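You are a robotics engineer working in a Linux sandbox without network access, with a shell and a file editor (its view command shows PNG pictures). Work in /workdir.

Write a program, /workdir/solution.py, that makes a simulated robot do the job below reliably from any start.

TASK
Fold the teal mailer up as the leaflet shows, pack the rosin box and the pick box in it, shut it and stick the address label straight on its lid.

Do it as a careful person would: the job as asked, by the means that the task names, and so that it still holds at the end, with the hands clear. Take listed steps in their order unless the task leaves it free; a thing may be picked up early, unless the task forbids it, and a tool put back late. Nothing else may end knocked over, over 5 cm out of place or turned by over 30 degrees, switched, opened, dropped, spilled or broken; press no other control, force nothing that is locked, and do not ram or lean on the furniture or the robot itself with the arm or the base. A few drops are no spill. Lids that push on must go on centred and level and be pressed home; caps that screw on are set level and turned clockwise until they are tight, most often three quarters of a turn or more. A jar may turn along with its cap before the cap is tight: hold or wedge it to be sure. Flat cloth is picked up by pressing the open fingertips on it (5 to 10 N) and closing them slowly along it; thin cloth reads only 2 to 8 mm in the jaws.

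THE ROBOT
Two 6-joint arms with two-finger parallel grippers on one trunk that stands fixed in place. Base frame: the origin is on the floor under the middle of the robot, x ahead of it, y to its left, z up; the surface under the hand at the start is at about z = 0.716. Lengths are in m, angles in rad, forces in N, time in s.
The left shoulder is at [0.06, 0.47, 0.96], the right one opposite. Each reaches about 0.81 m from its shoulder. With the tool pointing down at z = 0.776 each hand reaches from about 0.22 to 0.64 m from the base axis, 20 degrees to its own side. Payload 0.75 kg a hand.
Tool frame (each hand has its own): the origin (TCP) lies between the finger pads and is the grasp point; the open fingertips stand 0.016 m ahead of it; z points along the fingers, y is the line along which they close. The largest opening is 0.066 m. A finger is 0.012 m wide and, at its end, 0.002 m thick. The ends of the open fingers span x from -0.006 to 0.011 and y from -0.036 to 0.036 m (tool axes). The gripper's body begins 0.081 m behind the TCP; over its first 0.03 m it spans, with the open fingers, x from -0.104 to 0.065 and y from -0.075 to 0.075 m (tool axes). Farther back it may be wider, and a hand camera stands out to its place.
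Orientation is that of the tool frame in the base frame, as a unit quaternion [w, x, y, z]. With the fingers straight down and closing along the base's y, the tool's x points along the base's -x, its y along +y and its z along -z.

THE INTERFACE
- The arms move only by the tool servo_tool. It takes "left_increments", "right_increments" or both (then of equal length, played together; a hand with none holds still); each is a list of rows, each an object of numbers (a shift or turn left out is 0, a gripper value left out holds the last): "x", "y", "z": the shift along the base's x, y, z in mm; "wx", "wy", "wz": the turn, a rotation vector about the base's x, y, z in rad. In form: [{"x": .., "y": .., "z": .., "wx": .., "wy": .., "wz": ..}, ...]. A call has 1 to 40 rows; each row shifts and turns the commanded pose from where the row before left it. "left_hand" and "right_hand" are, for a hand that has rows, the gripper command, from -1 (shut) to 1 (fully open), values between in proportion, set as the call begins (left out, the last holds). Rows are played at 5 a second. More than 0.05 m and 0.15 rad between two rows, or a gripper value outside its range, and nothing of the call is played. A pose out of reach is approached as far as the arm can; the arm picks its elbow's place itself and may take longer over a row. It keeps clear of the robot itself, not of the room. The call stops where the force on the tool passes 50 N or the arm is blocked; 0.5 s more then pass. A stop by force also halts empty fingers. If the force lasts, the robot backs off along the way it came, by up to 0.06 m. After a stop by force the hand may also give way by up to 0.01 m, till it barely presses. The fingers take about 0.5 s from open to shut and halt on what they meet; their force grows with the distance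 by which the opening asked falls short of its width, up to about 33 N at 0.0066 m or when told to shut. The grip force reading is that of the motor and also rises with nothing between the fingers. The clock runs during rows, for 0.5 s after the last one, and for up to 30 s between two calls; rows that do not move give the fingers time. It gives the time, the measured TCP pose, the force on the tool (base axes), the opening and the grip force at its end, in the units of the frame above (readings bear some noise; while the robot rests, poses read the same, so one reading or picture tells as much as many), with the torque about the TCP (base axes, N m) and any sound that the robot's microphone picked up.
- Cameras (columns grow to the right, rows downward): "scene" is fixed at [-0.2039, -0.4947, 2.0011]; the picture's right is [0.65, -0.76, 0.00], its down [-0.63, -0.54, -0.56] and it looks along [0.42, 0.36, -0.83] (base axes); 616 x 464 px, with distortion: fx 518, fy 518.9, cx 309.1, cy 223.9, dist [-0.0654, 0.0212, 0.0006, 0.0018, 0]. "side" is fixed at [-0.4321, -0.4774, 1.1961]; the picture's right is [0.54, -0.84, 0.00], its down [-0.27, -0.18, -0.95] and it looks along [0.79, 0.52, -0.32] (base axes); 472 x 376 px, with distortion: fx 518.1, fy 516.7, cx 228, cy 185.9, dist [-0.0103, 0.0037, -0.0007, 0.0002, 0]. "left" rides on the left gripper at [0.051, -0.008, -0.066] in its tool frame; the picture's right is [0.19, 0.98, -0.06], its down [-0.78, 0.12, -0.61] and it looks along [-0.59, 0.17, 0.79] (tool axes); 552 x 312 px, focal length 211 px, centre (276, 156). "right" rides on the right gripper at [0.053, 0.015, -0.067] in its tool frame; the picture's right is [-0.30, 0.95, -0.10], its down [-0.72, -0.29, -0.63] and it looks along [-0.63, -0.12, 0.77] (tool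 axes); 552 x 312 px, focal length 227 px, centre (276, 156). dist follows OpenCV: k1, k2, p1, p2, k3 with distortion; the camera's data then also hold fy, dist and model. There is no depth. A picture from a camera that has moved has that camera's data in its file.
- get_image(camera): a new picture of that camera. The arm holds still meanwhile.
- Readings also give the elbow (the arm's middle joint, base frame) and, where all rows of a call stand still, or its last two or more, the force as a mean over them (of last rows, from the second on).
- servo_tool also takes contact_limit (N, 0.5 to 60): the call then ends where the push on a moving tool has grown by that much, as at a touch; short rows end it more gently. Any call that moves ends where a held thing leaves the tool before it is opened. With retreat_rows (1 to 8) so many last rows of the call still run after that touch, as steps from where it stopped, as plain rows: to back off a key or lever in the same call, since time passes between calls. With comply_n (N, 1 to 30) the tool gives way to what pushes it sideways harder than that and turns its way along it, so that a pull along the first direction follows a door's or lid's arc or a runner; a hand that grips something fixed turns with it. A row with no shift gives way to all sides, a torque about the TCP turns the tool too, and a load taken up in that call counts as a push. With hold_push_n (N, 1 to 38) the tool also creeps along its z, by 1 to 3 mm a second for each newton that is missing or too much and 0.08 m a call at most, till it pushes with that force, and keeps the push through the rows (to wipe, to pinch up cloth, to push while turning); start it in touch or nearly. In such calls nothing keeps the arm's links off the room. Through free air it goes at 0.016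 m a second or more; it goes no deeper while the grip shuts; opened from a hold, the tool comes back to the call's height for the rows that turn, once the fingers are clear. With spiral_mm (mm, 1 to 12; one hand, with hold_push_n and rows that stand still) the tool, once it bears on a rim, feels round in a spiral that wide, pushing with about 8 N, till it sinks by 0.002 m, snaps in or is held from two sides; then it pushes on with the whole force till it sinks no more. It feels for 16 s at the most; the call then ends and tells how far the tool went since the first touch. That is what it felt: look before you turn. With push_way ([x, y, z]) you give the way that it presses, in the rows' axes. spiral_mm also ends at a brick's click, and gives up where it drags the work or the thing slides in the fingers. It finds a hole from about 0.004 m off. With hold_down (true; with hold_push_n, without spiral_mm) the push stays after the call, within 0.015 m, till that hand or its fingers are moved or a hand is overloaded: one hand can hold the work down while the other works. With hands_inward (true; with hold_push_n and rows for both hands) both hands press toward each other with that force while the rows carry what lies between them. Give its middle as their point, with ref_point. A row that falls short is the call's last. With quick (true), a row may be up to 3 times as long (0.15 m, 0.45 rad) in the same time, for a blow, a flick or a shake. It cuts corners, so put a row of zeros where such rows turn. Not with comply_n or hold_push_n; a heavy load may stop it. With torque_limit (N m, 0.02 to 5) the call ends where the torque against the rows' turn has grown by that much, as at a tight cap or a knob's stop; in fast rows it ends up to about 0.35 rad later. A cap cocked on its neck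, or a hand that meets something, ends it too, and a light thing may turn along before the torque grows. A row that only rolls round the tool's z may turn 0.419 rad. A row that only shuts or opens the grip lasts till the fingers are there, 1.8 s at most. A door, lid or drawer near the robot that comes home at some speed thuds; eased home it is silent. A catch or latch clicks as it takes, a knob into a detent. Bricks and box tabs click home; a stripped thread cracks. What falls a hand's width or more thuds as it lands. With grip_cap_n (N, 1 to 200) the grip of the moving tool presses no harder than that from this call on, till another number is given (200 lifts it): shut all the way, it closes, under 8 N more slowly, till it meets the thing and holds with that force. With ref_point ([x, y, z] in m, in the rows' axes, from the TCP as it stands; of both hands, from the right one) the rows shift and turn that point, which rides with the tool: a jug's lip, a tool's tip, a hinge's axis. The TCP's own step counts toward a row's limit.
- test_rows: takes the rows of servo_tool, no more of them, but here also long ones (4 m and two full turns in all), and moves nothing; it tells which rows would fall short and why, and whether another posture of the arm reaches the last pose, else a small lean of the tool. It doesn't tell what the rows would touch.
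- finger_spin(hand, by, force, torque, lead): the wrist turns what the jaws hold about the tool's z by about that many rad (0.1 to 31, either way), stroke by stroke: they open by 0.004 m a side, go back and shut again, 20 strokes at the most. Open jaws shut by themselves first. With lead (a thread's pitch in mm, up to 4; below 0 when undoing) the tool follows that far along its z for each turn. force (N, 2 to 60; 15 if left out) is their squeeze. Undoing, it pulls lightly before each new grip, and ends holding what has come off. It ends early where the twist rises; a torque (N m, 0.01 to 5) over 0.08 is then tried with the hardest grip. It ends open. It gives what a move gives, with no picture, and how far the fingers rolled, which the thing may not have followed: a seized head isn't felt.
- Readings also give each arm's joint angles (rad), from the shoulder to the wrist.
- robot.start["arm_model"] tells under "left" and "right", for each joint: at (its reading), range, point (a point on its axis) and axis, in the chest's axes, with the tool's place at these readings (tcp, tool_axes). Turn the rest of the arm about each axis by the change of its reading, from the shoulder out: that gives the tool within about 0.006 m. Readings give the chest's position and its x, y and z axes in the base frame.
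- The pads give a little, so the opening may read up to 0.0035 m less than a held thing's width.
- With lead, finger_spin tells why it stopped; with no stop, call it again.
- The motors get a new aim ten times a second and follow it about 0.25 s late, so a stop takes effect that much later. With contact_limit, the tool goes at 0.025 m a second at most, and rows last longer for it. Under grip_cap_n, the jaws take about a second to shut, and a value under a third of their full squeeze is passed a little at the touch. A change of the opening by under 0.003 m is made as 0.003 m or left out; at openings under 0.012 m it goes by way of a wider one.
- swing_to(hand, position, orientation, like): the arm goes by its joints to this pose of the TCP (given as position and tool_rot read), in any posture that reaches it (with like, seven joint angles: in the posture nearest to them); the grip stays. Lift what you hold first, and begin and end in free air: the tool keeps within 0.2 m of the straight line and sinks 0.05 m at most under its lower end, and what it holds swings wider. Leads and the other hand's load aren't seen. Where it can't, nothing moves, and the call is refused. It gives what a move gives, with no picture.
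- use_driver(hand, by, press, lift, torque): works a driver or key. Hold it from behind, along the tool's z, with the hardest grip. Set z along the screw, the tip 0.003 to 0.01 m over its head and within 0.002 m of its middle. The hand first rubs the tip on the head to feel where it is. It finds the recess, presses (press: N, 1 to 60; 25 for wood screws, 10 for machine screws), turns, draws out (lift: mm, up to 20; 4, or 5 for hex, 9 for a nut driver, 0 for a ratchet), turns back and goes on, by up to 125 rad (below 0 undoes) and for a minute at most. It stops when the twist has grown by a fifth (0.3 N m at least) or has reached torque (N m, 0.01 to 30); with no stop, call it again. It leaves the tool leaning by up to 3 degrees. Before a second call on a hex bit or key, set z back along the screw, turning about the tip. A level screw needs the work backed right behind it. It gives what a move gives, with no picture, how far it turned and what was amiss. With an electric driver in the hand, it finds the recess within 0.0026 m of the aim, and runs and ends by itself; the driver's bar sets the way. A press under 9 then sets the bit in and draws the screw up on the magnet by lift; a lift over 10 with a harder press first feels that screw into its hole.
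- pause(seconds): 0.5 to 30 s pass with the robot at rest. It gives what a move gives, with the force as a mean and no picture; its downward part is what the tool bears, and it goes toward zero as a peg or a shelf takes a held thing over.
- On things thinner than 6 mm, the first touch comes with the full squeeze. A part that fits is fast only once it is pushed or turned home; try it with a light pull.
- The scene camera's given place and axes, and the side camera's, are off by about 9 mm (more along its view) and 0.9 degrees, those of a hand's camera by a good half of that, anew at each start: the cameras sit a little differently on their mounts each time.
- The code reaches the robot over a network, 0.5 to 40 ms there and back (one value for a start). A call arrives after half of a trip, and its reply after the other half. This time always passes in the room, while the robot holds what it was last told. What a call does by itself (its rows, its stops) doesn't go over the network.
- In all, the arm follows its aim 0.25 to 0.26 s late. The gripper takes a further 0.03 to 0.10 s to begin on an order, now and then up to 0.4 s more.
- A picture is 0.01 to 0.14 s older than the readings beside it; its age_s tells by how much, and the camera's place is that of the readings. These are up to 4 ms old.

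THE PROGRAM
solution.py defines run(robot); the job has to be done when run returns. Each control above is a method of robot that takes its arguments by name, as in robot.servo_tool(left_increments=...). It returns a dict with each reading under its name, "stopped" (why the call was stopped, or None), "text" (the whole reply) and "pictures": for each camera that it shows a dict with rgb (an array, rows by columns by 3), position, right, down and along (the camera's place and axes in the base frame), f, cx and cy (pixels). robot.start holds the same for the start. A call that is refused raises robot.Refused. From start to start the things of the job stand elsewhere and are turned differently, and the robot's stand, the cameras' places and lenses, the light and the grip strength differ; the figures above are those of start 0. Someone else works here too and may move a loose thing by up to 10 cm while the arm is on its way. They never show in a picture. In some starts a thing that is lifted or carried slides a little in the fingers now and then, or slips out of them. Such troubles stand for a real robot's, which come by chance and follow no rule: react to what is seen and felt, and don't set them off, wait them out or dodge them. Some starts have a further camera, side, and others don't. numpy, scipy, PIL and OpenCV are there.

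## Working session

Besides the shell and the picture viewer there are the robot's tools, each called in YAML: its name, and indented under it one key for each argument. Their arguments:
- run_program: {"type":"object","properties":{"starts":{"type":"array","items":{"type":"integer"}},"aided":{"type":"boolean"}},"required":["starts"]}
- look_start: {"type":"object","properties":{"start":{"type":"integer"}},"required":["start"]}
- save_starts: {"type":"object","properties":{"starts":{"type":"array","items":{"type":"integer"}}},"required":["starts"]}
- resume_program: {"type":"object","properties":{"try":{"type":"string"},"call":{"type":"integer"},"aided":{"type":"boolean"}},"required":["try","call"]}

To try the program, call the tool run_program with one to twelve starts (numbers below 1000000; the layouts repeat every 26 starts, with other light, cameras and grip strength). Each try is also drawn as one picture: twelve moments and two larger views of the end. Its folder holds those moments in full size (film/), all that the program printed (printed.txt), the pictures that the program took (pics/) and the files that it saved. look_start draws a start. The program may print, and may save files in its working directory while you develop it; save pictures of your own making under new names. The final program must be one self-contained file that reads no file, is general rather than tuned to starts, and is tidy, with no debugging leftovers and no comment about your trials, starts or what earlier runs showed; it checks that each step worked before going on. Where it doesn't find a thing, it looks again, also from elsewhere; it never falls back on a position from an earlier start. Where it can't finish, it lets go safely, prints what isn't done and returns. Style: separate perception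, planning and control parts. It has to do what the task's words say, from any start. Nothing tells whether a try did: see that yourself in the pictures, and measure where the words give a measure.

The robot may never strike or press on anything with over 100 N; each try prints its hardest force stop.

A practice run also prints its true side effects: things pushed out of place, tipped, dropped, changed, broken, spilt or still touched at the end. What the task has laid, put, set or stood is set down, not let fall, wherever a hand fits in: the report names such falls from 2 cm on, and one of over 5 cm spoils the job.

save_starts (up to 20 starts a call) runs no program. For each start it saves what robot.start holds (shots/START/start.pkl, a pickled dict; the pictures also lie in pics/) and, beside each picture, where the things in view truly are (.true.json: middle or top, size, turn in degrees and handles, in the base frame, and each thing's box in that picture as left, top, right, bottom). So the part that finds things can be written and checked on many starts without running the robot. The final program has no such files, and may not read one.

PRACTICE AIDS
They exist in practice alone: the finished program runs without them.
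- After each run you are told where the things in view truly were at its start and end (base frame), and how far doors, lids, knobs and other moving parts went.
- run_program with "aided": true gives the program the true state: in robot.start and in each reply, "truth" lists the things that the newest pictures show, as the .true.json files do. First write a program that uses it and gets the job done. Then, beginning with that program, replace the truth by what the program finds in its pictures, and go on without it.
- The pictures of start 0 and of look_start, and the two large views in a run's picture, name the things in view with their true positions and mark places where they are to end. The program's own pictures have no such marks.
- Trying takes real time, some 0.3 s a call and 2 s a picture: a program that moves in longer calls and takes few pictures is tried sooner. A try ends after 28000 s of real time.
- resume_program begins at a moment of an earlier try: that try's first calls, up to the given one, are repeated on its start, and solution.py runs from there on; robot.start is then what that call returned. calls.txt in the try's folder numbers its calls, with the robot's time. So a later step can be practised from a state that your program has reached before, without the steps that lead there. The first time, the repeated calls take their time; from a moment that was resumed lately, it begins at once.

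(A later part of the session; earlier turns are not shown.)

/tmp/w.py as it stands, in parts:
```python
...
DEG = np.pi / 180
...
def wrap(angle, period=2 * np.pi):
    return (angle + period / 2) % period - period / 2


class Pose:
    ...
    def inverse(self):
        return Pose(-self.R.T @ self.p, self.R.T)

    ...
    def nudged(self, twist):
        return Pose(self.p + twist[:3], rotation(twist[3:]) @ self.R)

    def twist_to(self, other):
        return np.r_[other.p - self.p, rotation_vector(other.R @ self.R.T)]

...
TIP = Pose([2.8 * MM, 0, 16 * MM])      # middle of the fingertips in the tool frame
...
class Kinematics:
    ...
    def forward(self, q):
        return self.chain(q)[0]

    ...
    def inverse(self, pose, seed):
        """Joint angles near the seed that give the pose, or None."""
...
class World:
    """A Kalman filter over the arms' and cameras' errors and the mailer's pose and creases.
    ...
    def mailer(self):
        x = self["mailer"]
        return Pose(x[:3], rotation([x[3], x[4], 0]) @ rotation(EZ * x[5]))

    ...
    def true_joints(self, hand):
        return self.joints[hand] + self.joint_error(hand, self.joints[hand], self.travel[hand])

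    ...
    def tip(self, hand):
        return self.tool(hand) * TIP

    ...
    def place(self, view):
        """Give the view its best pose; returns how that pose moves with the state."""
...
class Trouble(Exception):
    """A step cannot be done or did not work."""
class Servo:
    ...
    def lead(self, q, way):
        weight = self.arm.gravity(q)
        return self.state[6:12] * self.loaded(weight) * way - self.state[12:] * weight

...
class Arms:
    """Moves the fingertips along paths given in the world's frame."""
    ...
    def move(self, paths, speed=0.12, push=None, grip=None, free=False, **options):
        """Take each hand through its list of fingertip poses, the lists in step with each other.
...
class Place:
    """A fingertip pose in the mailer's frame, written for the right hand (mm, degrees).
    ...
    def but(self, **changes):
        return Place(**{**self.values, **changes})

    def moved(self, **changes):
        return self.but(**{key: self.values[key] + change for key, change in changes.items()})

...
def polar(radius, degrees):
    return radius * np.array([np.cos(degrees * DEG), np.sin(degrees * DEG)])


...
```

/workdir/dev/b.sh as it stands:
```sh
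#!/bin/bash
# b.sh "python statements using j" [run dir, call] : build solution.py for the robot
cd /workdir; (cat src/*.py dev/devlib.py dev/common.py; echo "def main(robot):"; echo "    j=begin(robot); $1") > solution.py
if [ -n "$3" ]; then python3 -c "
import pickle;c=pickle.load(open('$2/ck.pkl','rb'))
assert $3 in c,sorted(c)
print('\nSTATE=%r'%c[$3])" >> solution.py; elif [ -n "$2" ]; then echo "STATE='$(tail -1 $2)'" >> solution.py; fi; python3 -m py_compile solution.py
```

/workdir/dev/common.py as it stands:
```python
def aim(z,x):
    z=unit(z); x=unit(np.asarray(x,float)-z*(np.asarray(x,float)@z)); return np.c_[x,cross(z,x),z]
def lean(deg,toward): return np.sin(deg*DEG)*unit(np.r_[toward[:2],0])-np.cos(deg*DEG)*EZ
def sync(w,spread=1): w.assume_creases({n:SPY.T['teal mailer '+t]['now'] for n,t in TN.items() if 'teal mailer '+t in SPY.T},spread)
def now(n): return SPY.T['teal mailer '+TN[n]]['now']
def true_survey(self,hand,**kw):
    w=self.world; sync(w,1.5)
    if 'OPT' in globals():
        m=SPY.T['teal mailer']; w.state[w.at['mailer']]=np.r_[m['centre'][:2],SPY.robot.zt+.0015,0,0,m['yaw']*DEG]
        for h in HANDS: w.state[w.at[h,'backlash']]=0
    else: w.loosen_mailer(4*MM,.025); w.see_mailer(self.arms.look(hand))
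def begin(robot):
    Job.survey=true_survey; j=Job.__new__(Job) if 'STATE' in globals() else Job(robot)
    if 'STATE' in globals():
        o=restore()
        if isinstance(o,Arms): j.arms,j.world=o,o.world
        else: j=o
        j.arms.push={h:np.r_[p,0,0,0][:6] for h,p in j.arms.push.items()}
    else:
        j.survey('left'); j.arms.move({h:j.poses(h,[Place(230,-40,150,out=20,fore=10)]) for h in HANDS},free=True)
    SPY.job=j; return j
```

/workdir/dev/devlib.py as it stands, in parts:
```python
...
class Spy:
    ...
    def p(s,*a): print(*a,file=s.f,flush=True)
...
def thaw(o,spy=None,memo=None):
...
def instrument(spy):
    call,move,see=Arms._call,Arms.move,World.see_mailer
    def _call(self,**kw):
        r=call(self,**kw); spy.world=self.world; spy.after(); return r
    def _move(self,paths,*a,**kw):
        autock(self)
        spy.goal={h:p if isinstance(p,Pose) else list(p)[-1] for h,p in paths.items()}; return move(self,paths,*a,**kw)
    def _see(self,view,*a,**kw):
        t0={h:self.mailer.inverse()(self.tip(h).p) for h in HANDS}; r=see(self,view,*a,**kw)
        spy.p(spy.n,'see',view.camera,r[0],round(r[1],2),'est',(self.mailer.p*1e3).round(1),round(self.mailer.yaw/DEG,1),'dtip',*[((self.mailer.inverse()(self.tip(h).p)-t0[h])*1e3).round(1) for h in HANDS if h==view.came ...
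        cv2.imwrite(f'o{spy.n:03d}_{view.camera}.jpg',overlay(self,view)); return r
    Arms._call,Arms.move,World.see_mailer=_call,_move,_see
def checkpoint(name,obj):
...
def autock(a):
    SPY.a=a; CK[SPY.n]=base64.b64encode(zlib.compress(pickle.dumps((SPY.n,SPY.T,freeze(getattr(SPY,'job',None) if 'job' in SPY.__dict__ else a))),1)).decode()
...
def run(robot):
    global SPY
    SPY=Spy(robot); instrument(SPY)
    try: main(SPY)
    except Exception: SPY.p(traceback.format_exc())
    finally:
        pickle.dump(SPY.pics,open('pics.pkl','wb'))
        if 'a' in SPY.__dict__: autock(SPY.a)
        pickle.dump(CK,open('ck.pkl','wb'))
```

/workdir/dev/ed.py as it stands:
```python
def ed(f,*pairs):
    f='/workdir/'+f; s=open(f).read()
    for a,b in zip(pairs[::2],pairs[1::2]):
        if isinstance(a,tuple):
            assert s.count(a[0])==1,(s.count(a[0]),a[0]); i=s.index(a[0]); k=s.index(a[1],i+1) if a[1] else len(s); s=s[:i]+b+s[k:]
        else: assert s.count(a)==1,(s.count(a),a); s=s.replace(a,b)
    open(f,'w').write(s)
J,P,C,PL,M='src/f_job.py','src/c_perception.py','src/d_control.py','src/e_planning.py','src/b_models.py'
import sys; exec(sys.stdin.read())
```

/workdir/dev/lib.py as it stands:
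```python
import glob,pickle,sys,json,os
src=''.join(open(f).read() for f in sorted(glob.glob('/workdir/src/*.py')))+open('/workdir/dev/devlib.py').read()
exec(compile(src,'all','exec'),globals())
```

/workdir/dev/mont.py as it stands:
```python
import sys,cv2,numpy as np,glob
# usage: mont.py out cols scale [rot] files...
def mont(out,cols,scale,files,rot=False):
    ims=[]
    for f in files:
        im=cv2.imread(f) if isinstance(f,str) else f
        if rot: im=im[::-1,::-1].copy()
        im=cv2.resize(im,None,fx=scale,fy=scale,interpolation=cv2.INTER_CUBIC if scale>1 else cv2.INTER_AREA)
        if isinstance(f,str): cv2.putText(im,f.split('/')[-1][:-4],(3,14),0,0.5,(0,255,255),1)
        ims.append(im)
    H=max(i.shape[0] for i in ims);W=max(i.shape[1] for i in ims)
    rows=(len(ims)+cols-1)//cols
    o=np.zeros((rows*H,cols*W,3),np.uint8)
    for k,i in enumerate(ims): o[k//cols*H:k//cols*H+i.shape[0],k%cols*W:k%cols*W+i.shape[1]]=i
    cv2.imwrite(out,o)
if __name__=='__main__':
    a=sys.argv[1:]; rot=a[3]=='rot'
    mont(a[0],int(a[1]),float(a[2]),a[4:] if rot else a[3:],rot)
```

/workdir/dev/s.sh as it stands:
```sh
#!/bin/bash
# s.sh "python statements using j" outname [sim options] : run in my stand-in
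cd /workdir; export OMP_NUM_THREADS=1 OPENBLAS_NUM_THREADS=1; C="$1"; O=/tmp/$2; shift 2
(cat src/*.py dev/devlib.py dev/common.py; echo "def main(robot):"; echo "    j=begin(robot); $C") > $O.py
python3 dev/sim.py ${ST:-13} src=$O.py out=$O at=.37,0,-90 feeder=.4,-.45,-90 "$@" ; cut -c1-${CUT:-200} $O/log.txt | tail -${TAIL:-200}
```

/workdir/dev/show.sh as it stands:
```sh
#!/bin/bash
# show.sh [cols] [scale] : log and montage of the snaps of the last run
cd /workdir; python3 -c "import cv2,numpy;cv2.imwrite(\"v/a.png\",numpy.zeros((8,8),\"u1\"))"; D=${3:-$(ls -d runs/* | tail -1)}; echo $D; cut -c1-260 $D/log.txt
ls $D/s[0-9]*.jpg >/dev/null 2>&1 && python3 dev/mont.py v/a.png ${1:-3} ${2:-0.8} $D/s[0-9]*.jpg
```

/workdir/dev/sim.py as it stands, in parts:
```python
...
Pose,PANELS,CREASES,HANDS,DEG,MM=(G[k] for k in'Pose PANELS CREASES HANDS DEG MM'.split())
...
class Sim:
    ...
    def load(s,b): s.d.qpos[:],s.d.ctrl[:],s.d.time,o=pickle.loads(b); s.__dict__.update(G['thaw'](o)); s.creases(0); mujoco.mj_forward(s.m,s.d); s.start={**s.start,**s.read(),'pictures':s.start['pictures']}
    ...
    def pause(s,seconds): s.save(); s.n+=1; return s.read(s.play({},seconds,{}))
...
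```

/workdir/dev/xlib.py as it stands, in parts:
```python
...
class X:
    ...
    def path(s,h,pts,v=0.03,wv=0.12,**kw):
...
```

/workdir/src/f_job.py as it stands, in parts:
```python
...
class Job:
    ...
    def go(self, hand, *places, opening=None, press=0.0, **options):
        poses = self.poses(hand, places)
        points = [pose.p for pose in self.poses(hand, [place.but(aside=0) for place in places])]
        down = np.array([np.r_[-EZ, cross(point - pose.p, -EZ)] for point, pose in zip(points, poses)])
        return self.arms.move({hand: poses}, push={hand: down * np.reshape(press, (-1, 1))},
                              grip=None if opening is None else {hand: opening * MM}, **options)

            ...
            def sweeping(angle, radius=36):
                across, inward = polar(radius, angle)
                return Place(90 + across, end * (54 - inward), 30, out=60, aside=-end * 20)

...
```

View /workdir/v/a.png

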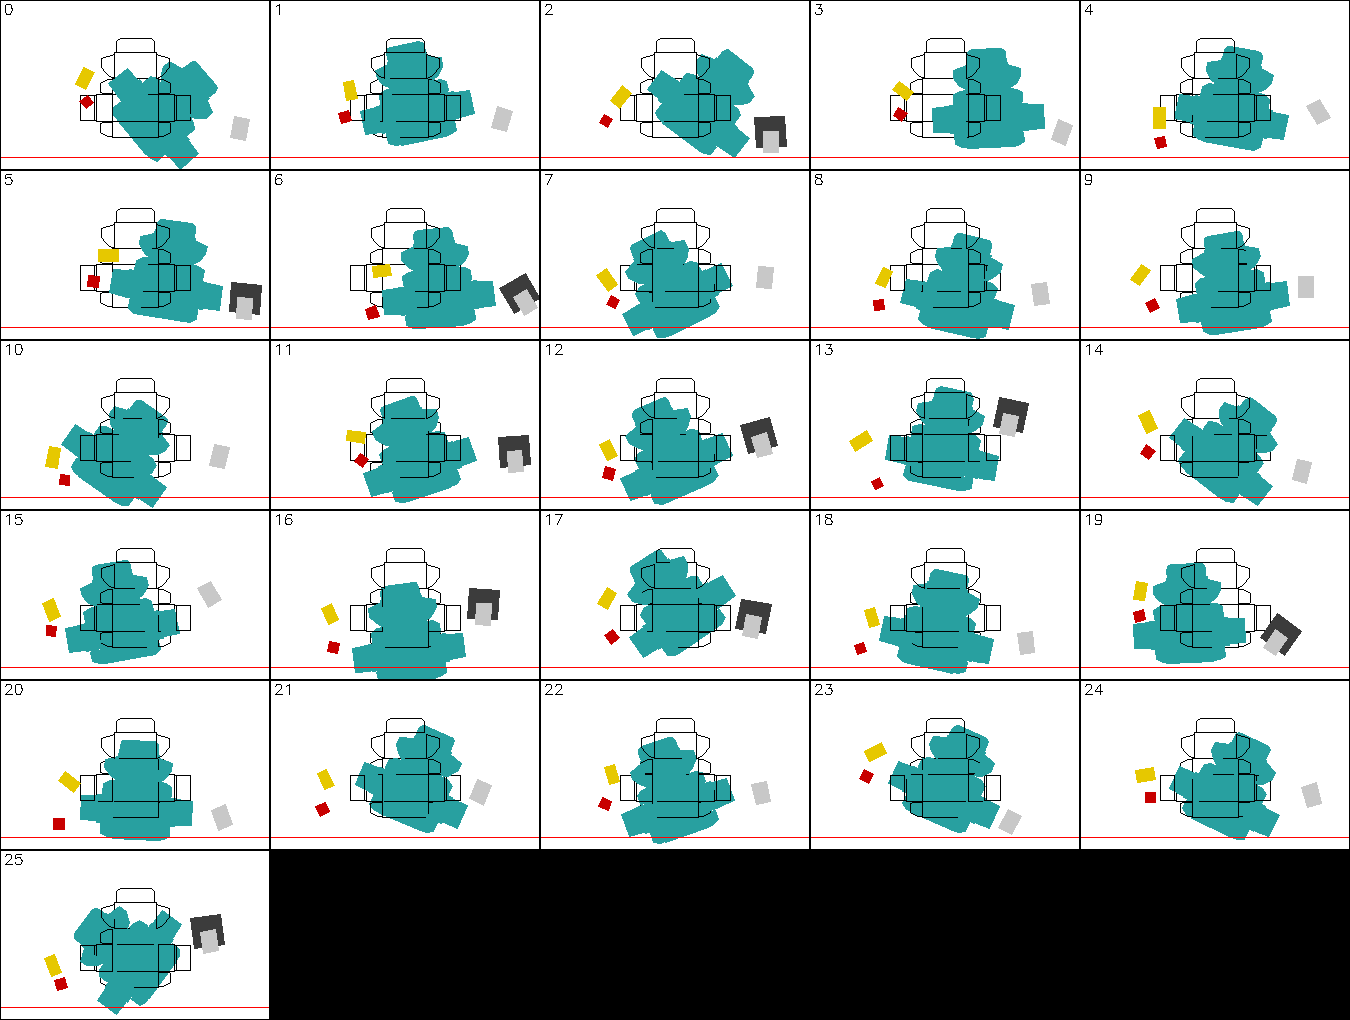

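```bash
cd /workdir && python3 dev/ed.py <<'E'
ed(J,'Place(108, 51.3, 1.5, aside=-33)','Place(108, 51.3, 1.5, twist=180, aside=33)',
'Place(98, -51.5, 1.5, aside=33)','Place(98, -51.5, 1.5, aside=33)',
'under = Place(62, 180, 55, out=76, aside=-33)','under = Place(62, 168, 55, out=74, aside=-33)',
'held = Place(150, 0, 1.5, out=28)','held = Place(203, 0, 1.5, out=2, twist=180)',
'''        self.go(hand, place.moved(x=40, z=90), place.moved(z=10)''','''        self.go(hand, place.moved(x=0.9 * place.values["out"], z=80), place.moved(z=10)''',
("            def sweeping(angle","        return held"),'''            def sweeping(angle, radius=35):
                across, inward = polar(radius, angle)
                return Place(90 + across, end * (54 - inward), 35, out=65 if end > 0 else 45, twist=5, aside=-end * 24)

            self.go(hand, sweeping(-60, 70).moved(x=35, z=60), sweeping(-60, 60), opening=48, free=True, speed=0.2)
            self.go(hand, *map(sweeping, np.linspace(-45, 143, 11)))
            pinch = sweeping(143).but(y=end * 51, aside=0)
            self.go(hand, pinch, pinch, pinch, opening=0, grip_cap_n=8)
            self.arms.robot.pause(seconds=2)
            self.go(hand, sweeping(143), *map(sweeping, np.linspace(143, 85, 4)), sweeping(85).moved(x=35, z=10),
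                    sweeping(85).moved(x=70, z=70), opening=48, grip_cap_n=200)
''')
E
sed -i 's/at=.37,0,-90 feeder=.4,-.45,-90/at=.36,.04,-90 feeder=.36,-.275,-90/' dev/s.sh
dev/s.sh "j.fold_front_wall('left'); j.survey('left'); j.fold_back_wall('right');j.fold_ears('right');j.roll_side('right')" w | sed 2,18d
```

```text
sim 51s real 4s calls 24 END front=85 LFE=-47 RFE=-47 M360,40,727/-90
18 R 150,42,118 e42,-43,88 w66.0 | LIMIT out of reach right [ 0.73  0.6   1.35  0.22  1.17 -3.13]
19 R 150,42,118 e42,-43,112 | LIMIT out of reach right [ 0.73  0.61  1.35  0.22  1.16 -3.14]
20 R 150,42,118 e42,-43,112 | LIMIT out of reach right [ 0.73  0.61  1.37  0.22  1.16 -3.13]
21 R 150,42,118 e42,-43,112 | LIMIT out of reach right [ 0.73  0.61  1.37  0.22  1.16 -3.13]
22 R 150,42,118 e42,-43,112 | LIMIT out of reach right [ 0.73  0.61  1.37  0.22  1.16 -3.13]
23 R 150,42,118 e42,-43,118 | LIMIT out of reach right [ 0.72  0.59  1.39  0.23  1.15 -3.08]
24 R 150,42,118 e42,-43,118 w5.3 |
Traceback (most recent call last):
  File "/tmp/w.py", line 1031, in run
    try: main(SPY)
         ~~~~^^^^^
  File "/tmp/w.py", line 1059, in main
    j=begin(robot); j.fold_front_wall('left'); j.survey('left'); j.fold_back_wall('right');j.fold_ears('right');j.roll_side('right')
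                                                                 ~~~~~~~~~~~~~~~~^^^^^^^^^
  File "/tmp/w.py", line 886, in fold_back_wall
    pinch = self.pinch_up(hand, Place(108, 51.3, 1.5, twist=180, aside=33), "fore", 1, 34)
  File "/tmp/w.py", line 857, in pinch_up
    raise Trouble("the finger missed the flap's edge")
Trouble: the finger missed the flap's edge
```

```bash
cd /workdir && python3 dev/ed.py <<'E'
ed(M,'''    def read(self, reading):''','''    def posture(self, pose, seed):
        """Joint angles for a pose that may be far from the seed, with the wrist bent its usual way."""
        start = self.forward(seed)
        q = self.inverse(start.nudged(start.twist_to(pose) / 2), seed)
        q = self.inverse(pose, seed if q is None else q)
        if q is None:
            return None
        return wrap(q if q[4] > 0 else q * [1, 1, 1, 1, -1, 1] + [0, 0, 0, np.pi, 0, np.pi])

    def slack(self, q):
        """How far the joints are from the nearest limit."""
        return min(np.min(q - self.limits[:, 0]), np.min(self.limits[:, 1] - q))

    def read(self, reading):''')
ed(C,'''        if path is None:
            raise''','''        if path is None or arm.slack(path[1:]) < -0.02:
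            raise''',
'command = arm.forward(q + servo.lead(q, servo.way) + load)','command = arm.forward(np.clip(q + servo.lead(q, servo.way) + load, *(arm.limits + [0.01, -0.01]).T))',
'''    def _rows(self''','''    def swing(self, hand, goal):
        """Poses along the straight line to the goal, turned as the joints would turn them."""
        arm, base, start = self.world.arms[hand], self.world.base(hand), self.world.tip(hand)
        first = self.world.true_joints(hand)
        last = arm.posture(base.inverse() * goal * TIP.inverse(), first)
        if last is None:
            raise Trouble(f"the {hand} hand cannot reach where it has to go")
        return [Pose(start.p + share * (goal.p - start.p), base.R @ arm.forward(first + share * (last - first)).R)
                for share in (0.25, 0.5, 0.75, 1)]

    def _rows(self''')
ed(J,'''    def settle(''','''    def fly(self, hand, first, *places, opening=None):
        poses = self.poses(hand, (first, *places))
        self.arms.move({hand: self.arms.swing(hand, poses[0]) + poses[1:]}, speed=0.2, free=True,
                       grip=None if opening is None else {hand: opening * MM})

    def settle(''',
'''self.go(hand, place.moved(x=0.9 * place.values["out"], z=80), place.moved(z=10), opening=opening, free=True, speed=0.2)''','''self.fly(hand, place.moved(x=0.9 * place.values["out"], z=90), place.moved(z=10), opening=opening)''',
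'''self.go(hand, place, place.moved(z=12), speed=0.06)
        self.go(hand, place.moved(x=40, z=100), Place(230, -40, 150, out=20, fore=10), speed=0.2, free=True)''','''self.go(hand, place, place.moved(z=5), place.moved(x=0.9 * place.values["out"], z=90))
        self.fly(hand, PARKED)''',
'self.go(hand, start.moved(z=100), start.moved(z=30), opening=66, free=True, speed=0.2)','self.fly(hand, start.moved(z=100), start.moved(z=30), opening=66)',
'self.go(pusher, Place(230, -40, 150, out=20, fore=10), speed=0.2, free=True)','self.fly(pusher, PARKED)',
'self.go(pusher, under.but(x=190, z=90), under.but(x=150), under, opening=66, speed=0.15)','self.fly(pusher, under.but(x=190, z=90), under.but(x=150), under, opening=66)',
'self.go(hand, sweeping(-60, 70).moved(x=35, z=60), sweeping(-60, 60), opening=48, free=True, speed=0.2)','self.fly(hand, sweeping(-60, 70).moved(x=35, z=70), sweeping(-60, 60), opening=48)',
'class Job:','PARKED = Place(230, -40, 150, out=10, fore=10, twist=45)\n\n\nclass Job:')
E
python3 -c "
import pickle;print(pickle.load(open('shots/13/start.pkl','rb'))['arm_model']['left']['range'])"
dev/s.sh "j.fold_front_wall('left'); j.survey('left'); j.fold_back_wall('right');j.fold_ears('right');j.roll_side('right')" w | sed 2,18d
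```

```text
[[-3.05433, 3.05433], [-1.81514, 1.22173], [0.0, 0.0], [0.03491, 3.10669], [-3.05433, 3.05433], [-1.8326, 2.19911], [-3.05433, 3.05433]]
sim 52s real 4s calls 22 END front=85 LFE=-47 RFE=-47 M360,40,727/-90
18 R 108,84,30 w66.0 |
19 R 109,84,5 |
20 R 108,85,6 F11,-11,4 |
21 R 108,84,0 F-5,5,21 | {R:RO22}
22 R 108,83,0 F-4,3,21 w62.0 | {R:RBE5 R:RO25}
Traceback (most recent call last):
  File "/tmp/w.py", line 1062, in run
    try: main(SPY)
         ~~~~^^^^^
  File "/tmp/w.py", line 1090, in main
    j=begin(robot); j.fold_front_wall('left'); j.survey('left'); j.fold_back_wall('right');j.fold_ears('right');j.roll_side('right')
                                                                 ~~~~~~~~~~~~~~~~^^^^^^^^^
  File "/tmp/w.py", line 917, in fold_back_wall
    pinch = self.pinch_up(hand, Place(108, 51.3, 1.5, twist=180, aside=33), "fore", 1, 34)
  File "/tmp/w.py", line 889, in pinch_up
    self.go(hand, *[leaning(angle, opening) for angle in np.linspace(3, degrees, 6)], press=18)
    ~~~~~~~^^^^^^^^^^^^^^^^^^^^^^^^^^^^^^^^^^^^^^^^^^^^^^^^^^^^^^^^^^^^^^^^^^^^^^^^^^^^^^^^^^^^
  File "/tmp/w.py", line 836, in go
    return self.arms.move({hand: poses}, push={hand: down * np.reshape(press, (-1, 1))},
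           ~~~~~~~~~~~~~~^^^^^^^^^^^^^^^^^^^^^^^^^^^^^^^^^^^^^^^^^^^^^^^^^^^^^^^^^^^^^^^
  File "/tmp/w.py", line 1042, in _move
    spy.goal={h:p if isinstance(p,Pose) else list(p)[-1] for h,p in paths.items()}; return move(self,paths,*a,**kw)
                                                                                           ~~~~^^^^^^^^^^^^^^^^^^^^
  File "/tmp/w.py", line 743, in move
    plans = {hand: self._rows(hand, tips[hand], pushes[hand]) for hand in paths}
                   ~~~~~~~~~~^^^^^^^^^^^^^^^^^^^^^^^^^^^^^^^^
  File "/tmp/w.py", line 703, in _rows
    raise Trouble(f"the {hand} hand cannot reach where it has to go")
Trouble: the right hand cannot reach where it has to go
```

```bash
cd /workdir && python3 dev/ed.py <<'E'
ed(J,'Place(108, 51.3, 1.5, twist=180, aside=33)','Place(108, 51.3, 1.5, aside=-33)')
ed('dev/devlib.py',"    except Exception: SPY.p(traceback.format_exc())","""    except Exception as e:
        tb=traceback.extract_tb(e.__traceback__)[2:]; SPY.p('EXC',repr(e),'>'.join(t.name for t in tb)); SPY.p('  ',*[t.line[:150] for t in tb if t.name not in('go','fly','_move','move','_rows','settle','reach')][-1:])
        t=e.__traceback__
        while t.tb_next: t=t.tb_next
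        q=t.tb_frame.f_locals.get('path')
        if isinstance(q,np.ndarray): SPY.p('  q',q.min(0).round(2),q.max(0).round(2))""")
E
dev/s.sh "j.fold_front_wall('left'); j.survey('left'); j.fold_back_wall('right');j.fold_ears('right');j.roll_side('right')" w | sed 2,22d
```

```text
sim 132s real 10s calls 52 END front=78 back=10 lid=59 tuck=-5 LFE=-45 LW=9 RFE=-45 RBE=7 RO=1 RT=-1 M289,12,728/-74/tilt1
22 R 108,77,19 F-10,7,11 w59.7 | back=34 lid=-3 RBE=14 RO=1 M360,40,729/-90/tilt1 {R:RBE11 R:RO29}
23 L -64,204,54 e-2,3,-1 | back=32 LO=-1 LW=39 RBE=12 RO=2 M359,40,731/-90/tilt2 {L:LW3 R:RBE11 R:RO15}
24 R 110,79,20 w65.1 | front=84 back=30 lid=1 RBE=11 RO=3 RT=1 M357,40,732/-91/tilt3 {L:LW1 R:RBE6 R:RO14}
25 R 109,79,53 e-1,0,3 w66.0 | back=23 lid=2 LW=35 RFE=-45 RBE=9 M353,35,738/-88/tilt5 {L:LW1 R:RBE3 R:RO12}
26 R 203,0,12 | M353,34,738/-88/tilt5 {L:LW0}
27 R 203,-1,1 F0,0,17 | back=22 LO=-2 LW=34 RO=5 M352,34,739/-88/tilt6 {L:LW1 R:RI9}
28 L -56,54,17 e-11,13,-3 | front=81 back=1 lid=119 tuck=-6 LFE=-43 LW=9 RBE=8 RT=-1 RI=1 M293,11,728/-72 {!label feeder:RI13 L:LW3 L:lid37 R:RI30}
29 pause ['']
30 L -172,128,68 w66.0 | lid=64 tuck=-5 RFE=-44 M291,11,728/-71 {!L.rail:tuck0 !label feeder:RI8 L:lid5 R:RI15}
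31 L -230,-41,148 e0,-1,-2 | front=82 RI=1 {R:RI12}
32 R 204,1,93 | front=81 {R:RI11}
33 R 230,-40,150 |
34 L -45,-1,12 w0.0 |
35 L -44,-1,3 | front=82 back=16 M291,11,727/-71 LIMIT out of reach left deck {!L.bracket:deck2 L:floor5}
36 R 121,130,33 w48.0 | {!L.bracket:deck3}
37 R 63,57,33 | {!L.bracket:deck3 !R.wrist:label feeder29}
38 R 62,52,37 e0,1,2 w0.0 | {!L.bracket:deck3}
39 pause ['']
40 R 121,30,68 e-43,-13,-35 w48.0 | FORCE STOP {!L.bracket:deck3 !R.cam:label feeder109}
41 R 115,6,67 e-4,136,30 | FORCE STOP {!L.bracket:deck3 !R.cam:label feeder100}
42 R 112,-4,67 e51,53,30 | FORCE STOP {!L.bracket:deck3 !R.cam:label feeder47}
43 R 65,-48,28 e3,3,-7 w0.0 | back=14 lid=63 LFE=-46 RFE=-41 M290,11,727/-72 {!L.bracket:deck5 !label feeder:RI0 L:floor8 R:front5}
44 pause ['']
45 R 99,-50,36 e-63,-7,-70 w48.0 | front=76 back=11 lid=60 LFE=-45 RFE=-45 RO=1 M290,12,729/-73/tilt1 FORCE STOP {!R.cam:label feeder37 !deck:LFE5 !label feeder:RI14 L:floor16 R:front6 R:RFE6}
46 R 180,6,35 e-12,6,4 F-4,1,18 w65.5 | front=78 back=10 lid=59 RBE=7 M289,12,728/-74/tilt1 {!R.cam:label feeder43 !deck:LFE3 !label feeder:RI7 L:floor7 R:label feeder47 R:RFE3}
47 R 179,22,33 e-13,22,26 F-10,8,40 w64.9 | {L:floor1 R:label feeder41}
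48 R 176,22,29 e-16,22,22 w65.9 | FORCE STOP {L:floor1 R:label feeder50}
49 R 176,22,29 e-16,22,23 F-11,14,12 w65.3 | {L:floor1 R:label feeder15}
50 R 176,21,29 e-16,21,23 F-13,16,34 w64.7 | {L:floor1 R:label feeder31}
51 R 175,20,28 e-17,20,28 w65.8 | FORCE STOP {L:floor1 R:label feeder42}
52 R 176,20,27 e-16,20,27 w5.2 | {L:floor1}
EXC Trouble("the finger missed the flap's edge") roll_side>pinch_up
   raise Trouble("the finger missed the flap's edge")
```

```bash
cd /workdir && dev/b.sh "j.survey('left'); j.survey('right'); p=j.pinch_up('right', Place(108, 51.3, 1.5, aside=-33), 'fore', 1, 50); snap('scene'); robot.pause(seconds=3); j.let_go('right',p); snap('scene','right','left')" runs/020_start13 63; echo ok
```

```text
ok
```

resume_program:
  try: "runs/020_start13"
  call: 63
  aided: true

```text
start 13: the program ran to its end; ended at 135 s after 15 calls; force stops 0; side effects: none; picture: runs/021_start13/film.png
truly, at the start (base frame, m): teal mailer middle [0.331, 0.014, 0.727], turned -101.0 degrees; rosin box middle [0.228, 0.272, 0.736], turned -67.0 degrees; teal mailer inside top [0.335, 0.013, 0.729], turned -101.0 degrees; pick box middle [0.398, 0.339, 0.735], turned 32.0 degrees; address label middle [0.462, -0.254, 0.801], turned -101.0 degrees; teal mailer right outer wall middle [0.308, -0.109, 0.727], turned to -0.0 degrees (shut 90.0, open 0.0); teal mailer right wall top middle [0.301, -0.143, 0.727], turned to 0.0 degrees (shut 90.0, open 0.0); teal mailer right back ear middle [0.393, -0.113, 0.727], turned to 0.0 degrees (shut 90.0, open 0.0); teal mailer right inner wall middle [0.295, -0.177, 0.727], turned to 0.0 degrees (shut 90.0, open 0.0); teal mailer right front ear middle [0.227, -0.082, 0.727], turned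 to -0.0 degrees (shut 90.0, open 0.0); teal mailer back wall middle [0.415, -0.002, 0.727], turned to -0.0 degrees (shut 90.0, open 0.0); teal mailer right lid wing middle [0.478, -0.12, 0.727], turned to 0.0 degrees (shut 90.0, open 0.0); teal mailer front wall middle [0.247, 0.03, 0.727], turned to 0.0 degrees (shut 90.0, open 0.0); teal mailer lid middle [0.497, -0.017, 0.727], turned to -0.0 degrees (shut 90.0, open 0.0); label feeder middle [0.502, -0.262, 0.763], turned -101.0 degrees; teal mailer left inner wall middle [0.366, 0.205, 0.727], turned to 0.0 degrees (shut 90.0, open 0.0)
truly, at the end (base frame, m): teal mailer middle [0.382, 0.035, 0.728], turned -93.0 degrees; rosin box middle [0.228, 0.272, 0.736], turned -67.0 degrees; teal mailer inside top [0.386, 0.034, 0.729], turned -93.0 degrees; pick box middle [0.398, 0.339, 0.735], turned 32.0 degrees; address label middle [0.462, -0.254, 0.801], turned -101.0 degrees; teal mailer right back ear middle [0.461, -0.083, 0.727], turned to 1.0 degrees (shut 90.0, open 0.0); teal mailer left front ear middle [0.314, 0.149, 0.754], turned to -25.0 degrees (shut 90.0, open 0.0); teal mailer right outer wall middle [0.376, -0.09, 0.728], turned to 0.2 degrees (shut 90.0, open 0.0); teal mailer right wall top middle [0.375, -0.125, 0.728], turned to 0.2 degrees (shut 90.0, open 0.0); teal mailer right lid wing middle [0.547, -0.078, 0.728], turned to 1.4 degrees (shut 90.0, open 0.0); teal mailer back wall middle [0.468, 0.031, 0.727], turned to 0.6 degrees (shut 90.0, open 0.0); teal mailer right inner wall middle [0.373, -0.159, 0.728], turned to 0.0 degrees (shut 90.0, open 0.0); teal mailer left outer wall middle [0.388, 0.16, 0.729], turned to 0.2 degrees (shut 90.0, open 0.0); teal mailer front wall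 middle [0.318, 0.038, 0.758], turned to 70.2 degrees (shut 90.0, open 0.0); teal mailer left wall top middle [0.389, 0.194, 0.729], turned to 0.2 degrees (shut 90.0, open 0.0); teal mailer right front ear middle [0.307, -0.075, 0.755], turned to -14.6 degrees (shut 90.0, open 0.0)
truly, parts that move: teal mailer right outer wall turns from 90 (shut) to 0 (open) degrees: -0 at the start, -0 to 2.5 on the way, 0.2 at the end; teal mailer right wall top turns from 90 (shut) to 0 (open) degrees: 0 at the start, 0 to 0.2 on the way, 0.2 at the end; teal mailer right back ear turns from 90 (shut) to 0 (open) degrees: 0 at the start, 0 to 2.3 on the way, 1 at the end; teal mailer right inner wall turns from 90 (shut) to 0 (open) degrees: 0 at the start, 0 to 0 on the way, 0 at the end; teal mailer right front ear turns from 90 (shut) to 0 (open) degrees: -0 at the start, -71.6 to -0 on the way, -14.6 at the end; teal mailer back wall turns from 90 (shut) to 0 (open) degrees: -0 at the start, -0.3 to 0.6 on the way, 0.6 at the end; teal mailer right lid wing turns from 90 (shut) to 0 (open) degrees: 0 at the start, 0 to 1.4 on the way, 1.4 at the end; teal mailer front wall turns from 90 (shut) to 0 (open) degrees: 0 at the start, 0 to 159.1 on the way, 70.2 at the end
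```

```bash
cd /workdir && dev/show.sh 2 .9
```

```text
runs/021_start13
64 see left 196 0.93 est [384.7  40.4 727.1] -93.2 dtip [ 2.7 -8.1 -0.5] front=90 LFE=-39 RFE=-37
65 see right 178 0.86 est [386.6  39.5 727.3] -93.3 dtip [-0.6 -1.7 -0.3] front=90 LFE=-38 RFE=-39
66 R 109,84,29 w65.7 | front=91 LFE=-38 RFE=-38? M384,40,727/-93
67 see right 100 0.88 est [387.3  41.2 727.4] -93.2 dtip [ 1.7 -0.7  0.6] front=91 LFE=-38 RFE=-38
68 R 108,85,7 |
69 R 108,85,1 F0,0,25 |
70 R 107,83,1 F-4,2,26 w62.0 |
71 R 110,64,11 e2,-7,-14 w22.1 | front=53 LFE=-26 RFE=-4 RBE=2 RO=2 RW=1 M389,36,731/-93/tilt2
72 snap scene | front=53 LFE=-26 RFE=-4 RBE=2 RO=2 RW=1 M389,36,731/-93/tilt2
73 pause []
74 R 113,79,26 e5,7,0 F1,6,26 w62.4 | front=69 LFE=-25 RFE=-15 RBE=1 M385,35,728/-92/tilt1
75 R 112,78,56 w66.0 | front=70 M382,35,728/-93/tilt1
78 snap scene right left | front=70 LFE=-25 RFE=-15 RBE=1 RW=1 M382,35,728/-93/tilt1
```

```bash
cd /workdir && python3 dev/mont.py v/a.png 2 .6 runs/021_start13/o06*.jpg runs/021_start13/s072*.jpg
```

```text
(no output)
```

View /workdir/v/a.png

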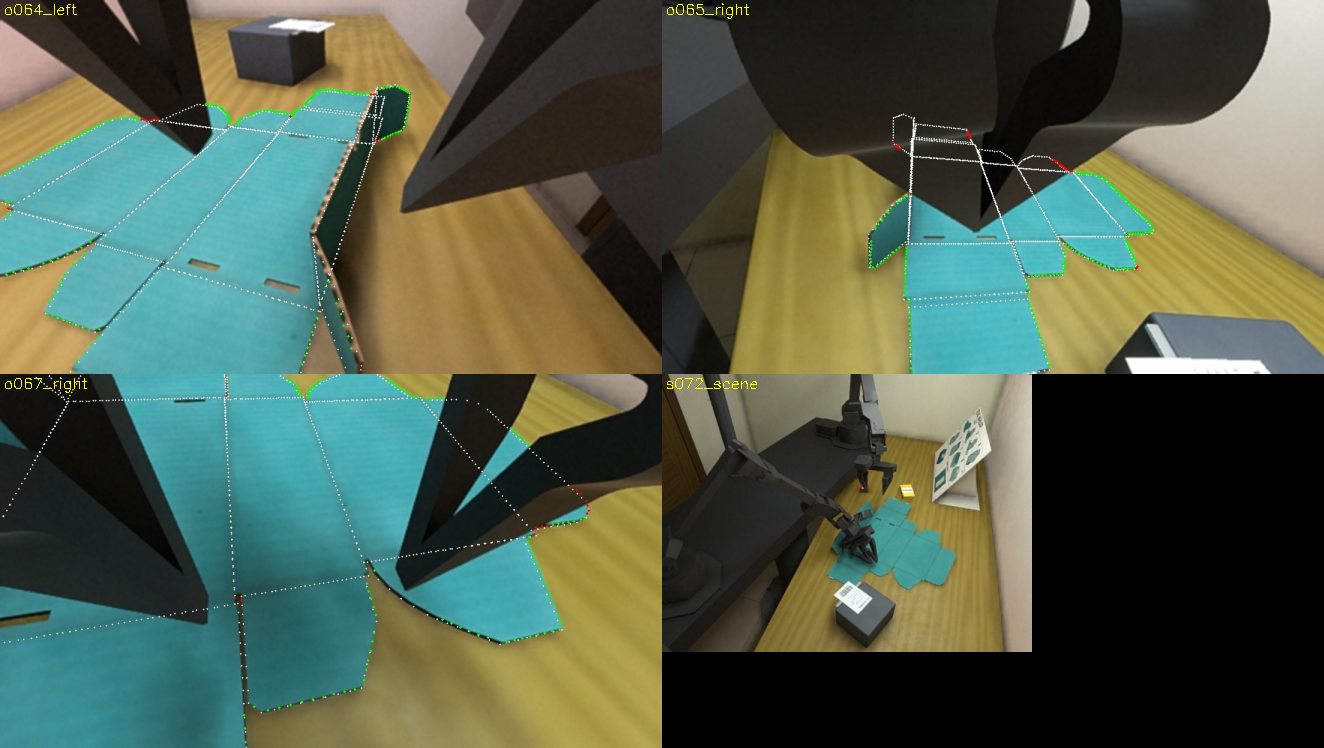

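```bash
cd /workdir && cat > dev/ft.py <<'E'
from lib import *
c=pickle.load(open(sys.argv[1]+'/ck.pkl','rb')); h=sys.argv[2]
for n in map(int,sys.argv[3:]):
    if n not in c: continue
    w=thaw(pickle.loads(zlib.decompress(base64.b64decode(c[n])))[2]).world; t=w.mailer.inverse()*w.tip(h); o=w.opening[h]/2
    print(n,(t([[0,-o,0],[0,o,0]])*1e3).round(1).tolist(),'axis',(t.R[:,2]/DEG).round(1))
E
python3 dev/ft.py runs/019_start13 left 46 47 48 49; python3 dev/ft.py runs/021_start13 right 68 69 70 71 74
```

```text
46 [[-50.3, -118.4, 5.4], [-50.4, -53.1, 8.1]] axis [ -0.1   2.3 -57.2]
48 [[-51.4, -116.1, -1.3], [-51.4, -54.2, 1.4]] axis [ -0.2   2.5 -57.2]
49 [[-46.6, -99.4, 37.9], [-47.9, -50.3, 1.6]] axis [  0.8 -34.  -46.1]
68 [[107.4, 117.8, 6.0], [107.8, 52.1, 7.8]] axis [  0.1  -1.6 -57.3]
70 [[107.3, 114.4, 0.3], [107.4, 52.5, 2.0]] axis [ -0.1  -1.6 -57.3]
74 [[112.2, 98.5, 49.6], [112.9, 58.6, 1.6]] axis [ -0.2  44.1 -36.6]
```

```bash
cd /workdir && for r in 013 014 015 016; do echo == $r; cut -c1-130 runs/${r}_start13/log.txt | grep -v see | head -14; done; tail -12 runs/021_start13/calls.txt | cut -c1-200
```

```text
== 013
38 R [111.4 78.4 22.3] e[1.4 -1.6 -1.4] F[-1 0 1] w66.0 | M331,14,727/-101
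40 R [111.2 80 5.4] e[1.3 0 -1.2] F[3 -1 2] w66.0 |
41 R [110.5 80.6 -0.5] e[0.6 0.6 -0.7] F[-5 5 17] w66.0 |
42 R [110.1 80 -0.5] e[0.1 -0 -0.6] F[-2 2 14] w60.1 | M330,12,727/-101
43 R [169.4 79 1.9] e[-0.6 -1 -1.2] F[-5 2 1] w43.6 | RBE=1 M298,-63,727/-88
44 R [159.5 79.6 1.4] e[-0.9 -0.4 -7.6] F[-1 2 3] w0.0 | M293,-72,727/-85
15.2
Traceback (most recent call last):
  File "solution.py", line 840, in run
    try: main(SPY)
         ~~~~^^^^^
  File "solution.py", line 898, in main
    a.move({h:[pv(X,1.5,p,w.opening[h]/MM) for p in(phi-12,phi)]},push={h:-EZ*12}); SPY.p(a.reading['right_finger_force'])
    ~~~~~~^^^^^^^^^^^^^^^^^^^^^^^^^^^^^^^^^^^^^^^^^^^^^^^^^^^^^^^^^^^^^^^^^^^^^^^^
== 014
38 R [111.4 78.4 22.3] e[1.4 -1.6 -1.4] F[-1 0 1] w66.0 | M331,14,727/-101
40 R [111 79.9 5.3] e[1.1 -0.1 -1.4] F[3 -1 2] w66.0 |
41 R [110 80.8 -0.6] e[-0 0.8 -0.7] F[-5 4 15] w66.0 |
42 R [109.3 80.3 -0.4] e[-0.6 0.3 -0.5] F[-2 1 15] w60.7 | M330,12,727/-101
43 R [108.8 79.8 6.9] e[-0.5 -0.2 -0.9] F[7 -4 13] w59.4 | RBE=17
4.1
44 R [104.2 80.7 10.8] e[-0.9 0.7 -6] F[3 -2 8] w38.6 | RBE=12 M329,10,727/-100
0.1
45 snap right | RBE=12 M329,10,727/-100
46 R [105.6 79.7 8.2] e[9.4 -0.3 -5.8] F[-0 0 4] w26.1 | M328,4,727/-101 right hand out of reach, approached as far as the arm can
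47 R [107.7 83 16.6] e[11.5 3 2.7] F[10 -3 19] w64.0 | M333,17,727/-100
48 R [125.6 77.2 83.1] e[3 -2.8 -6.9] F[-5 3 -3] w66.0 | M331,16,727/-101
49 snap right | RBE=12 M331,16,727/-101
50 pause []
== 015
54 R [153.4 91.1 118.4] e[0.5 1.1 -0.6] F[-4 3 -3] w66.0 | RBE=12 M331,16,727/-101
55 R [132.1 81 78.1] e[-0.8 1 -0.8] F[3 -2 2] w66.0 |
57 L [-49.3 85.3 8.1] e[0.7 0.3 0.1] F[-3 -6 1] w0.0 |
58 L [-50.1 84.5 1.7] e[-0.1 -0.5 0.2] F[2 4 15] w0.0 | M331,17,727/-101
59 R [91.8 79.9 44.4] e[0.9 -0.2 -0.3] F[2 0 -4] w66.0 | RBE=43 M330,17,727/-101
60 R [120.7 80.4 85.4] e[-0.2 0.3 0.7] F[-4 4 -2] w66.0 | RBE=18
61 R [78.6 80.7 54.2] e[1.3 0.6 0.2] F[4 -3 1] w66.0 | RBE=64
62 R [107.4 80 94.7] e[0.1 -0.1 0.7] F[-4 3 -3] w66.0 | RBE=29
63 R [65.6 80.8 56.9] e[1.1 0.7 0.1] F[5 -3 2] w66.0 | RBE=83
64 R [95 80.5 97.1] e[0.5 0.4 0.3] F[-4 2 -3] w66.0 | RBE=40
65 R [52.5 81.4 54.9] e[1.1 1.3 -0.1] F[5 -3 2] w66.0 | RBE=103
66 R [81.3 80 95.1] e[-0.1 -0.1 0.1] F[-3 3 -3] w66.0 | RBE=50
67 R [40.6 81.4 49] e[0.9 1.3 0.1] F[5 -3 2] w66.0 | RBE=124
68 R [69.6 80.5 89.2] e[-0.1 0.4 0.3] F[-5 3 -2] w66.0 | RBE=62
== 016
74 R [40.1 80.9 49.5] e[0.4 0.8 0.6] F[5 -3 2] w66.0 | RBE=124 M330,17,727/-101
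75 R [72.3 79.3 91] e[-0.6 -0.7 2.1] F[-4 4 -3] w66.0 | RBE=65 M330,18,727/-101
76 R [40.4 81.2 50.1] e[0.7 1.1 1.2] F[4 -3 3] w66.0 | RBE=123
77 pause []
78 R [72.2 80.6 90.4] e[-0.7 0.6 1.5] F[-4 3 -2] w66.0 | RBE=73
79 R [30 81 40.8] e[-0.8 0.9 1.7] F[5 -3 3] w66.0 | RBE=145
80 R [71.2 79.5 89.9] e[-1.8 -0.5 1] F[-5 3 -3] w66.0 | RBE=78
81 R [25.2 81.2 31] e[-1.4 1.2 0.9] F[5 -2 2] w66.0 | RBE=163
82 R [71.6 79.4 89.7] e[-1.4 -0.6 0.7] F[-4 3 -3] w66.0 | RBE=84
83 R [23.9 81.3 25.5] e[-1.2 1.3 3.9] F[8 -4 7] w66.0 | RBE=172
84 R [23.9 81.2 25.5] e[-1.1 1.2 3.8] F[2 1 7] w65.3 |
85 R [73 80.6 89.9] e[0.1 0.6 1] F[-4 3 -3] w66.0 | RBE=95
86 snap scene | RBE=95 M330,18,727/-101
87 R [67.5 80.3 46.4] e[-0.9 0.1 2.1] F[-5 3 -2] w66.0 | RBE=66
67 116.1 s get_image
68 117.4 s servo_tool
69 118.9 s servo_tool
70 124.8 s servo_tool
71 128.1 s servo_tool
72 128.1 s get_image
73 131.6 s pause
74 133.1 s servo_tool
75 134.7 s servo_tool
76 134.7 s get_image
77 134.7 s get_image
78 134.7 s get_image
```

```bash
cd /workdir && cat >> dev/common.py <<'E'
def ft(j,h):
    w=j.world; t=w.mailer.inverse()*w.tip(h); o=w.opening[h]/2; SPY.p('   tips',(t([[0,-o,0],[0,o,0]])*1e3).round(1).tolist(),'ff',j.arms.reading[h+'_finger_force'])
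E
dev/b.sh "h='right'; L=lambda a,o=66:Place(108, 51.3, 1.5, aside=-o/2,fore=a)
    for a in (-3,-4.5,-2.6): j.go(h,L(a),press=18); ft(j,h)
    o=j.arms.grip(h,0,grip_cap_n=9)/MM; ft(j,h)
    for a in (0,4,10,20,30,40): j.go(h,L(a,o),press=18); ft(j,h)
    snap('scene'); robot.pause(seconds=3); j.let_go('right',0); snap('scene','right','left')" runs/021_start13 69; echo ok
```

```text
okTraceback (most recent call last):
  File "<string>", line 3, in <module>
    assert 69 in c,sorted(c)
           ^^^^^^^
AssertionError: [65, 67, 68, 70, 74, 78]
```

resume_program:
  try: "runs/021_start13"
  call: 69
  aided: true

```text
start 13: the program ran to its end; ended at 119 s after 0 calls; force stops 0; side effects: kit mailer right side is still touched; picture: runs/022_start13/film.png
truly, at the start (base frame, m): teal mailer middle [0.331, 0.014, 0.727], turned -101.0 degrees; rosin box middle [0.228, 0.272, 0.736], turned -67.0 degrees; teal mailer inside top [0.335, 0.013, 0.729], turned -101.0 degrees; pick box middle [0.398, 0.339, 0.735], turned 32.0 degrees; address label middle [0.462, -0.254, 0.801], turned -101.0 degrees; teal mailer right outer wall middle [0.308, -0.109, 0.727], turned to -0.0 degrees (shut 90.0, open 0.0); teal mailer right wall top middle [0.301, -0.143, 0.727], turned to 0.0 degrees (shut 90.0, open 0.0); teal mailer right back ear middle [0.393, -0.113, 0.727], turned to 0.0 degrees (shut 90.0, open 0.0); teal mailer right inner wall middle [0.295, -0.177, 0.727], turned to 0.0 degrees (shut 90.0, open 0.0); teal mailer right front ear middle [0.227, -0.082, 0.727], turned to -0.0 degrees (shut 90.0, open 0.0); teal mailer back wall middle [0.415, -0.002, 0.727], turned to -0.0 degrees (shut 90.0, open 0.0); teal mailer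 right lid wing middle [0.478, -0.12, 0.727], turned to 0.0 degrees (shut 90.0, open 0.0); teal mailer front wall middle [0.247, 0.03, 0.727], turned to 0.0 degrees (shut 90.0, open 0.0); teal mailer lid middle [0.497, -0.017, 0.727], turned to -0.0 degrees (shut 90.0, open 0.0); label feeder middle [0.502, -0.262, 0.763], turned -101.0 degrees; teal mailer left inner wall middle [0.366, 0.205, 0.727], turned to 0.0 degrees (shut 90.0, open 0.0)
truly, at the end (base frame, m): teal mailer middle [0.384, 0.04, 0.727], turned -93.0 degrees; rosin box middle [0.228, 0.272, 0.736], turned -67.0 degrees; teal mailer inside top [0.388, 0.039, 0.729], turned -93.0 degrees; pick box middle [0.398, 0.339, 0.735], turned 32.0 degrees; address label middle [0.462, -0.254, 0.801], turned -101.0 degrees; teal mailer right back ear middle [0.462, -0.078, 0.727], turned to 0.1 degrees (shut 90.0, open 0.0); teal mailer right lid wing middle [0.548, -0.074, 0.727], turned to 0.4 degrees (shut 90.0, open 0.0); teal mailer right outer wall middle [0.378, -0.085, 0.727], turned to -0.0 degrees (shut 90.0, open 0.0); teal mailer left front ear middle [0.321, 0.152, 0.757], turned to -38.0 degrees (shut 90.0, open 0.0); teal mailer right wall top middle [0.376, -0.12, 0.727], turned to 0.1 degrees (shut 90.0, open 0.0); teal mailer back wall middle [0.469, 0.035, 0.727], turned to 0.0 degrees (shut 90.0, open 0.0); teal mailer right inner wall middle [0.374, -0.154, 0.727], turned to 0.0 degrees (shut 90.0, open 0.0); teal mailer front wall middle [0.33, 0.042, 0.758], turned to 90.6 degrees (shut 90.0, open 0.0); teal mailer lid middle [0.553, 0.031, 0.727], turned to -0.0 degrees (shut 90.0, open 0.0); teal mailer left outer wall middle [0.39, 0.164, 0.727], turned to 0.6 degrees (shut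 90.0, open 0.0); teal mailer left wall top middle [0.392, 0.199, 0.728], turned to 0.2 degrees (shut 90.0, open 0.0)
truly, parts that move: teal mailer right outer wall turns from 90 (shut) to 0 (open) degrees: -0 at the start, -0 to 0.1 on the way, -0 at the end; teal mailer right wall top turns from 90 (shut) to 0 (open) degrees: 0 at the start, 0 to 0.1 on the way, 0.1 at the end; teal mailer right back ear turns from 90 (shut) to 0 (open) degrees: 0 at the start, 0 to 0.1 on the way, 0.1 at the end; teal mailer right inner wall turns from 90 (shut) to 0 (open) degrees: 0 at the start, 0 to 0 on the way, 0 at the end; teal mailer right front ear turns from 90 (shut) to 0 (open) degrees: -0 at the start, -38 to -0 on the way, -38 at the end; teal mailer back wall turns from 90 (shut) to 0 (open) degrees: -0 at the start, -0 to -0 on the way, 0 at the end; teal mailer right lid wing turns from 90 (shut) to 0 (open) degrees: 0 at the start, 0 to 0.4 on the way, 0.4 at the end; teal mailer front wall turns from 90 (shut) to 0 (open) degrees: 0 at the start, 0 to 90.6 on the way, 90.6 at the end
```

```bash
cd /workdir && dev/show.sh 2 .9
```

```text
runs/022_start13
EXC KeyError('left') begin>__init__>__init__
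   * View(hand, start["pictures"][hand]).stated for hand in HANDS}
```

```bash
cd /workdir && python3 dev/ed.py <<'E'
ed('dev/devlib.py',"    Arms._call,Arms.move,World.see_mailer=_call,_move,_see","""    grip=Arms.grip
    def _grip(self,*a,**kw): autock(self); return grip(self,*a,**kw)
    Arms._call,Arms.move,World.see_mailer,Arms.grip=_call,_move,_see,_grip""")
E
dev/b.sh "h='right'; L=lambda a,o=66:Place(108, 51.3, 1.5, aside=-o/2,fore=a); j.go(h,L(-1),L(-1),press=[0,18],speed=.03); ft(j,h)
    for a in (-3,-4.5,-2.6): j.go(h,L(a),press=18); ft(j,h)
    o=j.arms.grip(h,0,grip_cap_n=9)/MM; ft(j,h)
    for a in (0,4,10,20,30,40): j.go(h,L(a,o),press=18); ft(j,h)
    snap('scene'); robot.pause(seconds=3); j.let_go('right',0); snap('scene','right','left')" runs/021_start13 68 && echo ok
```

```text
ok
```

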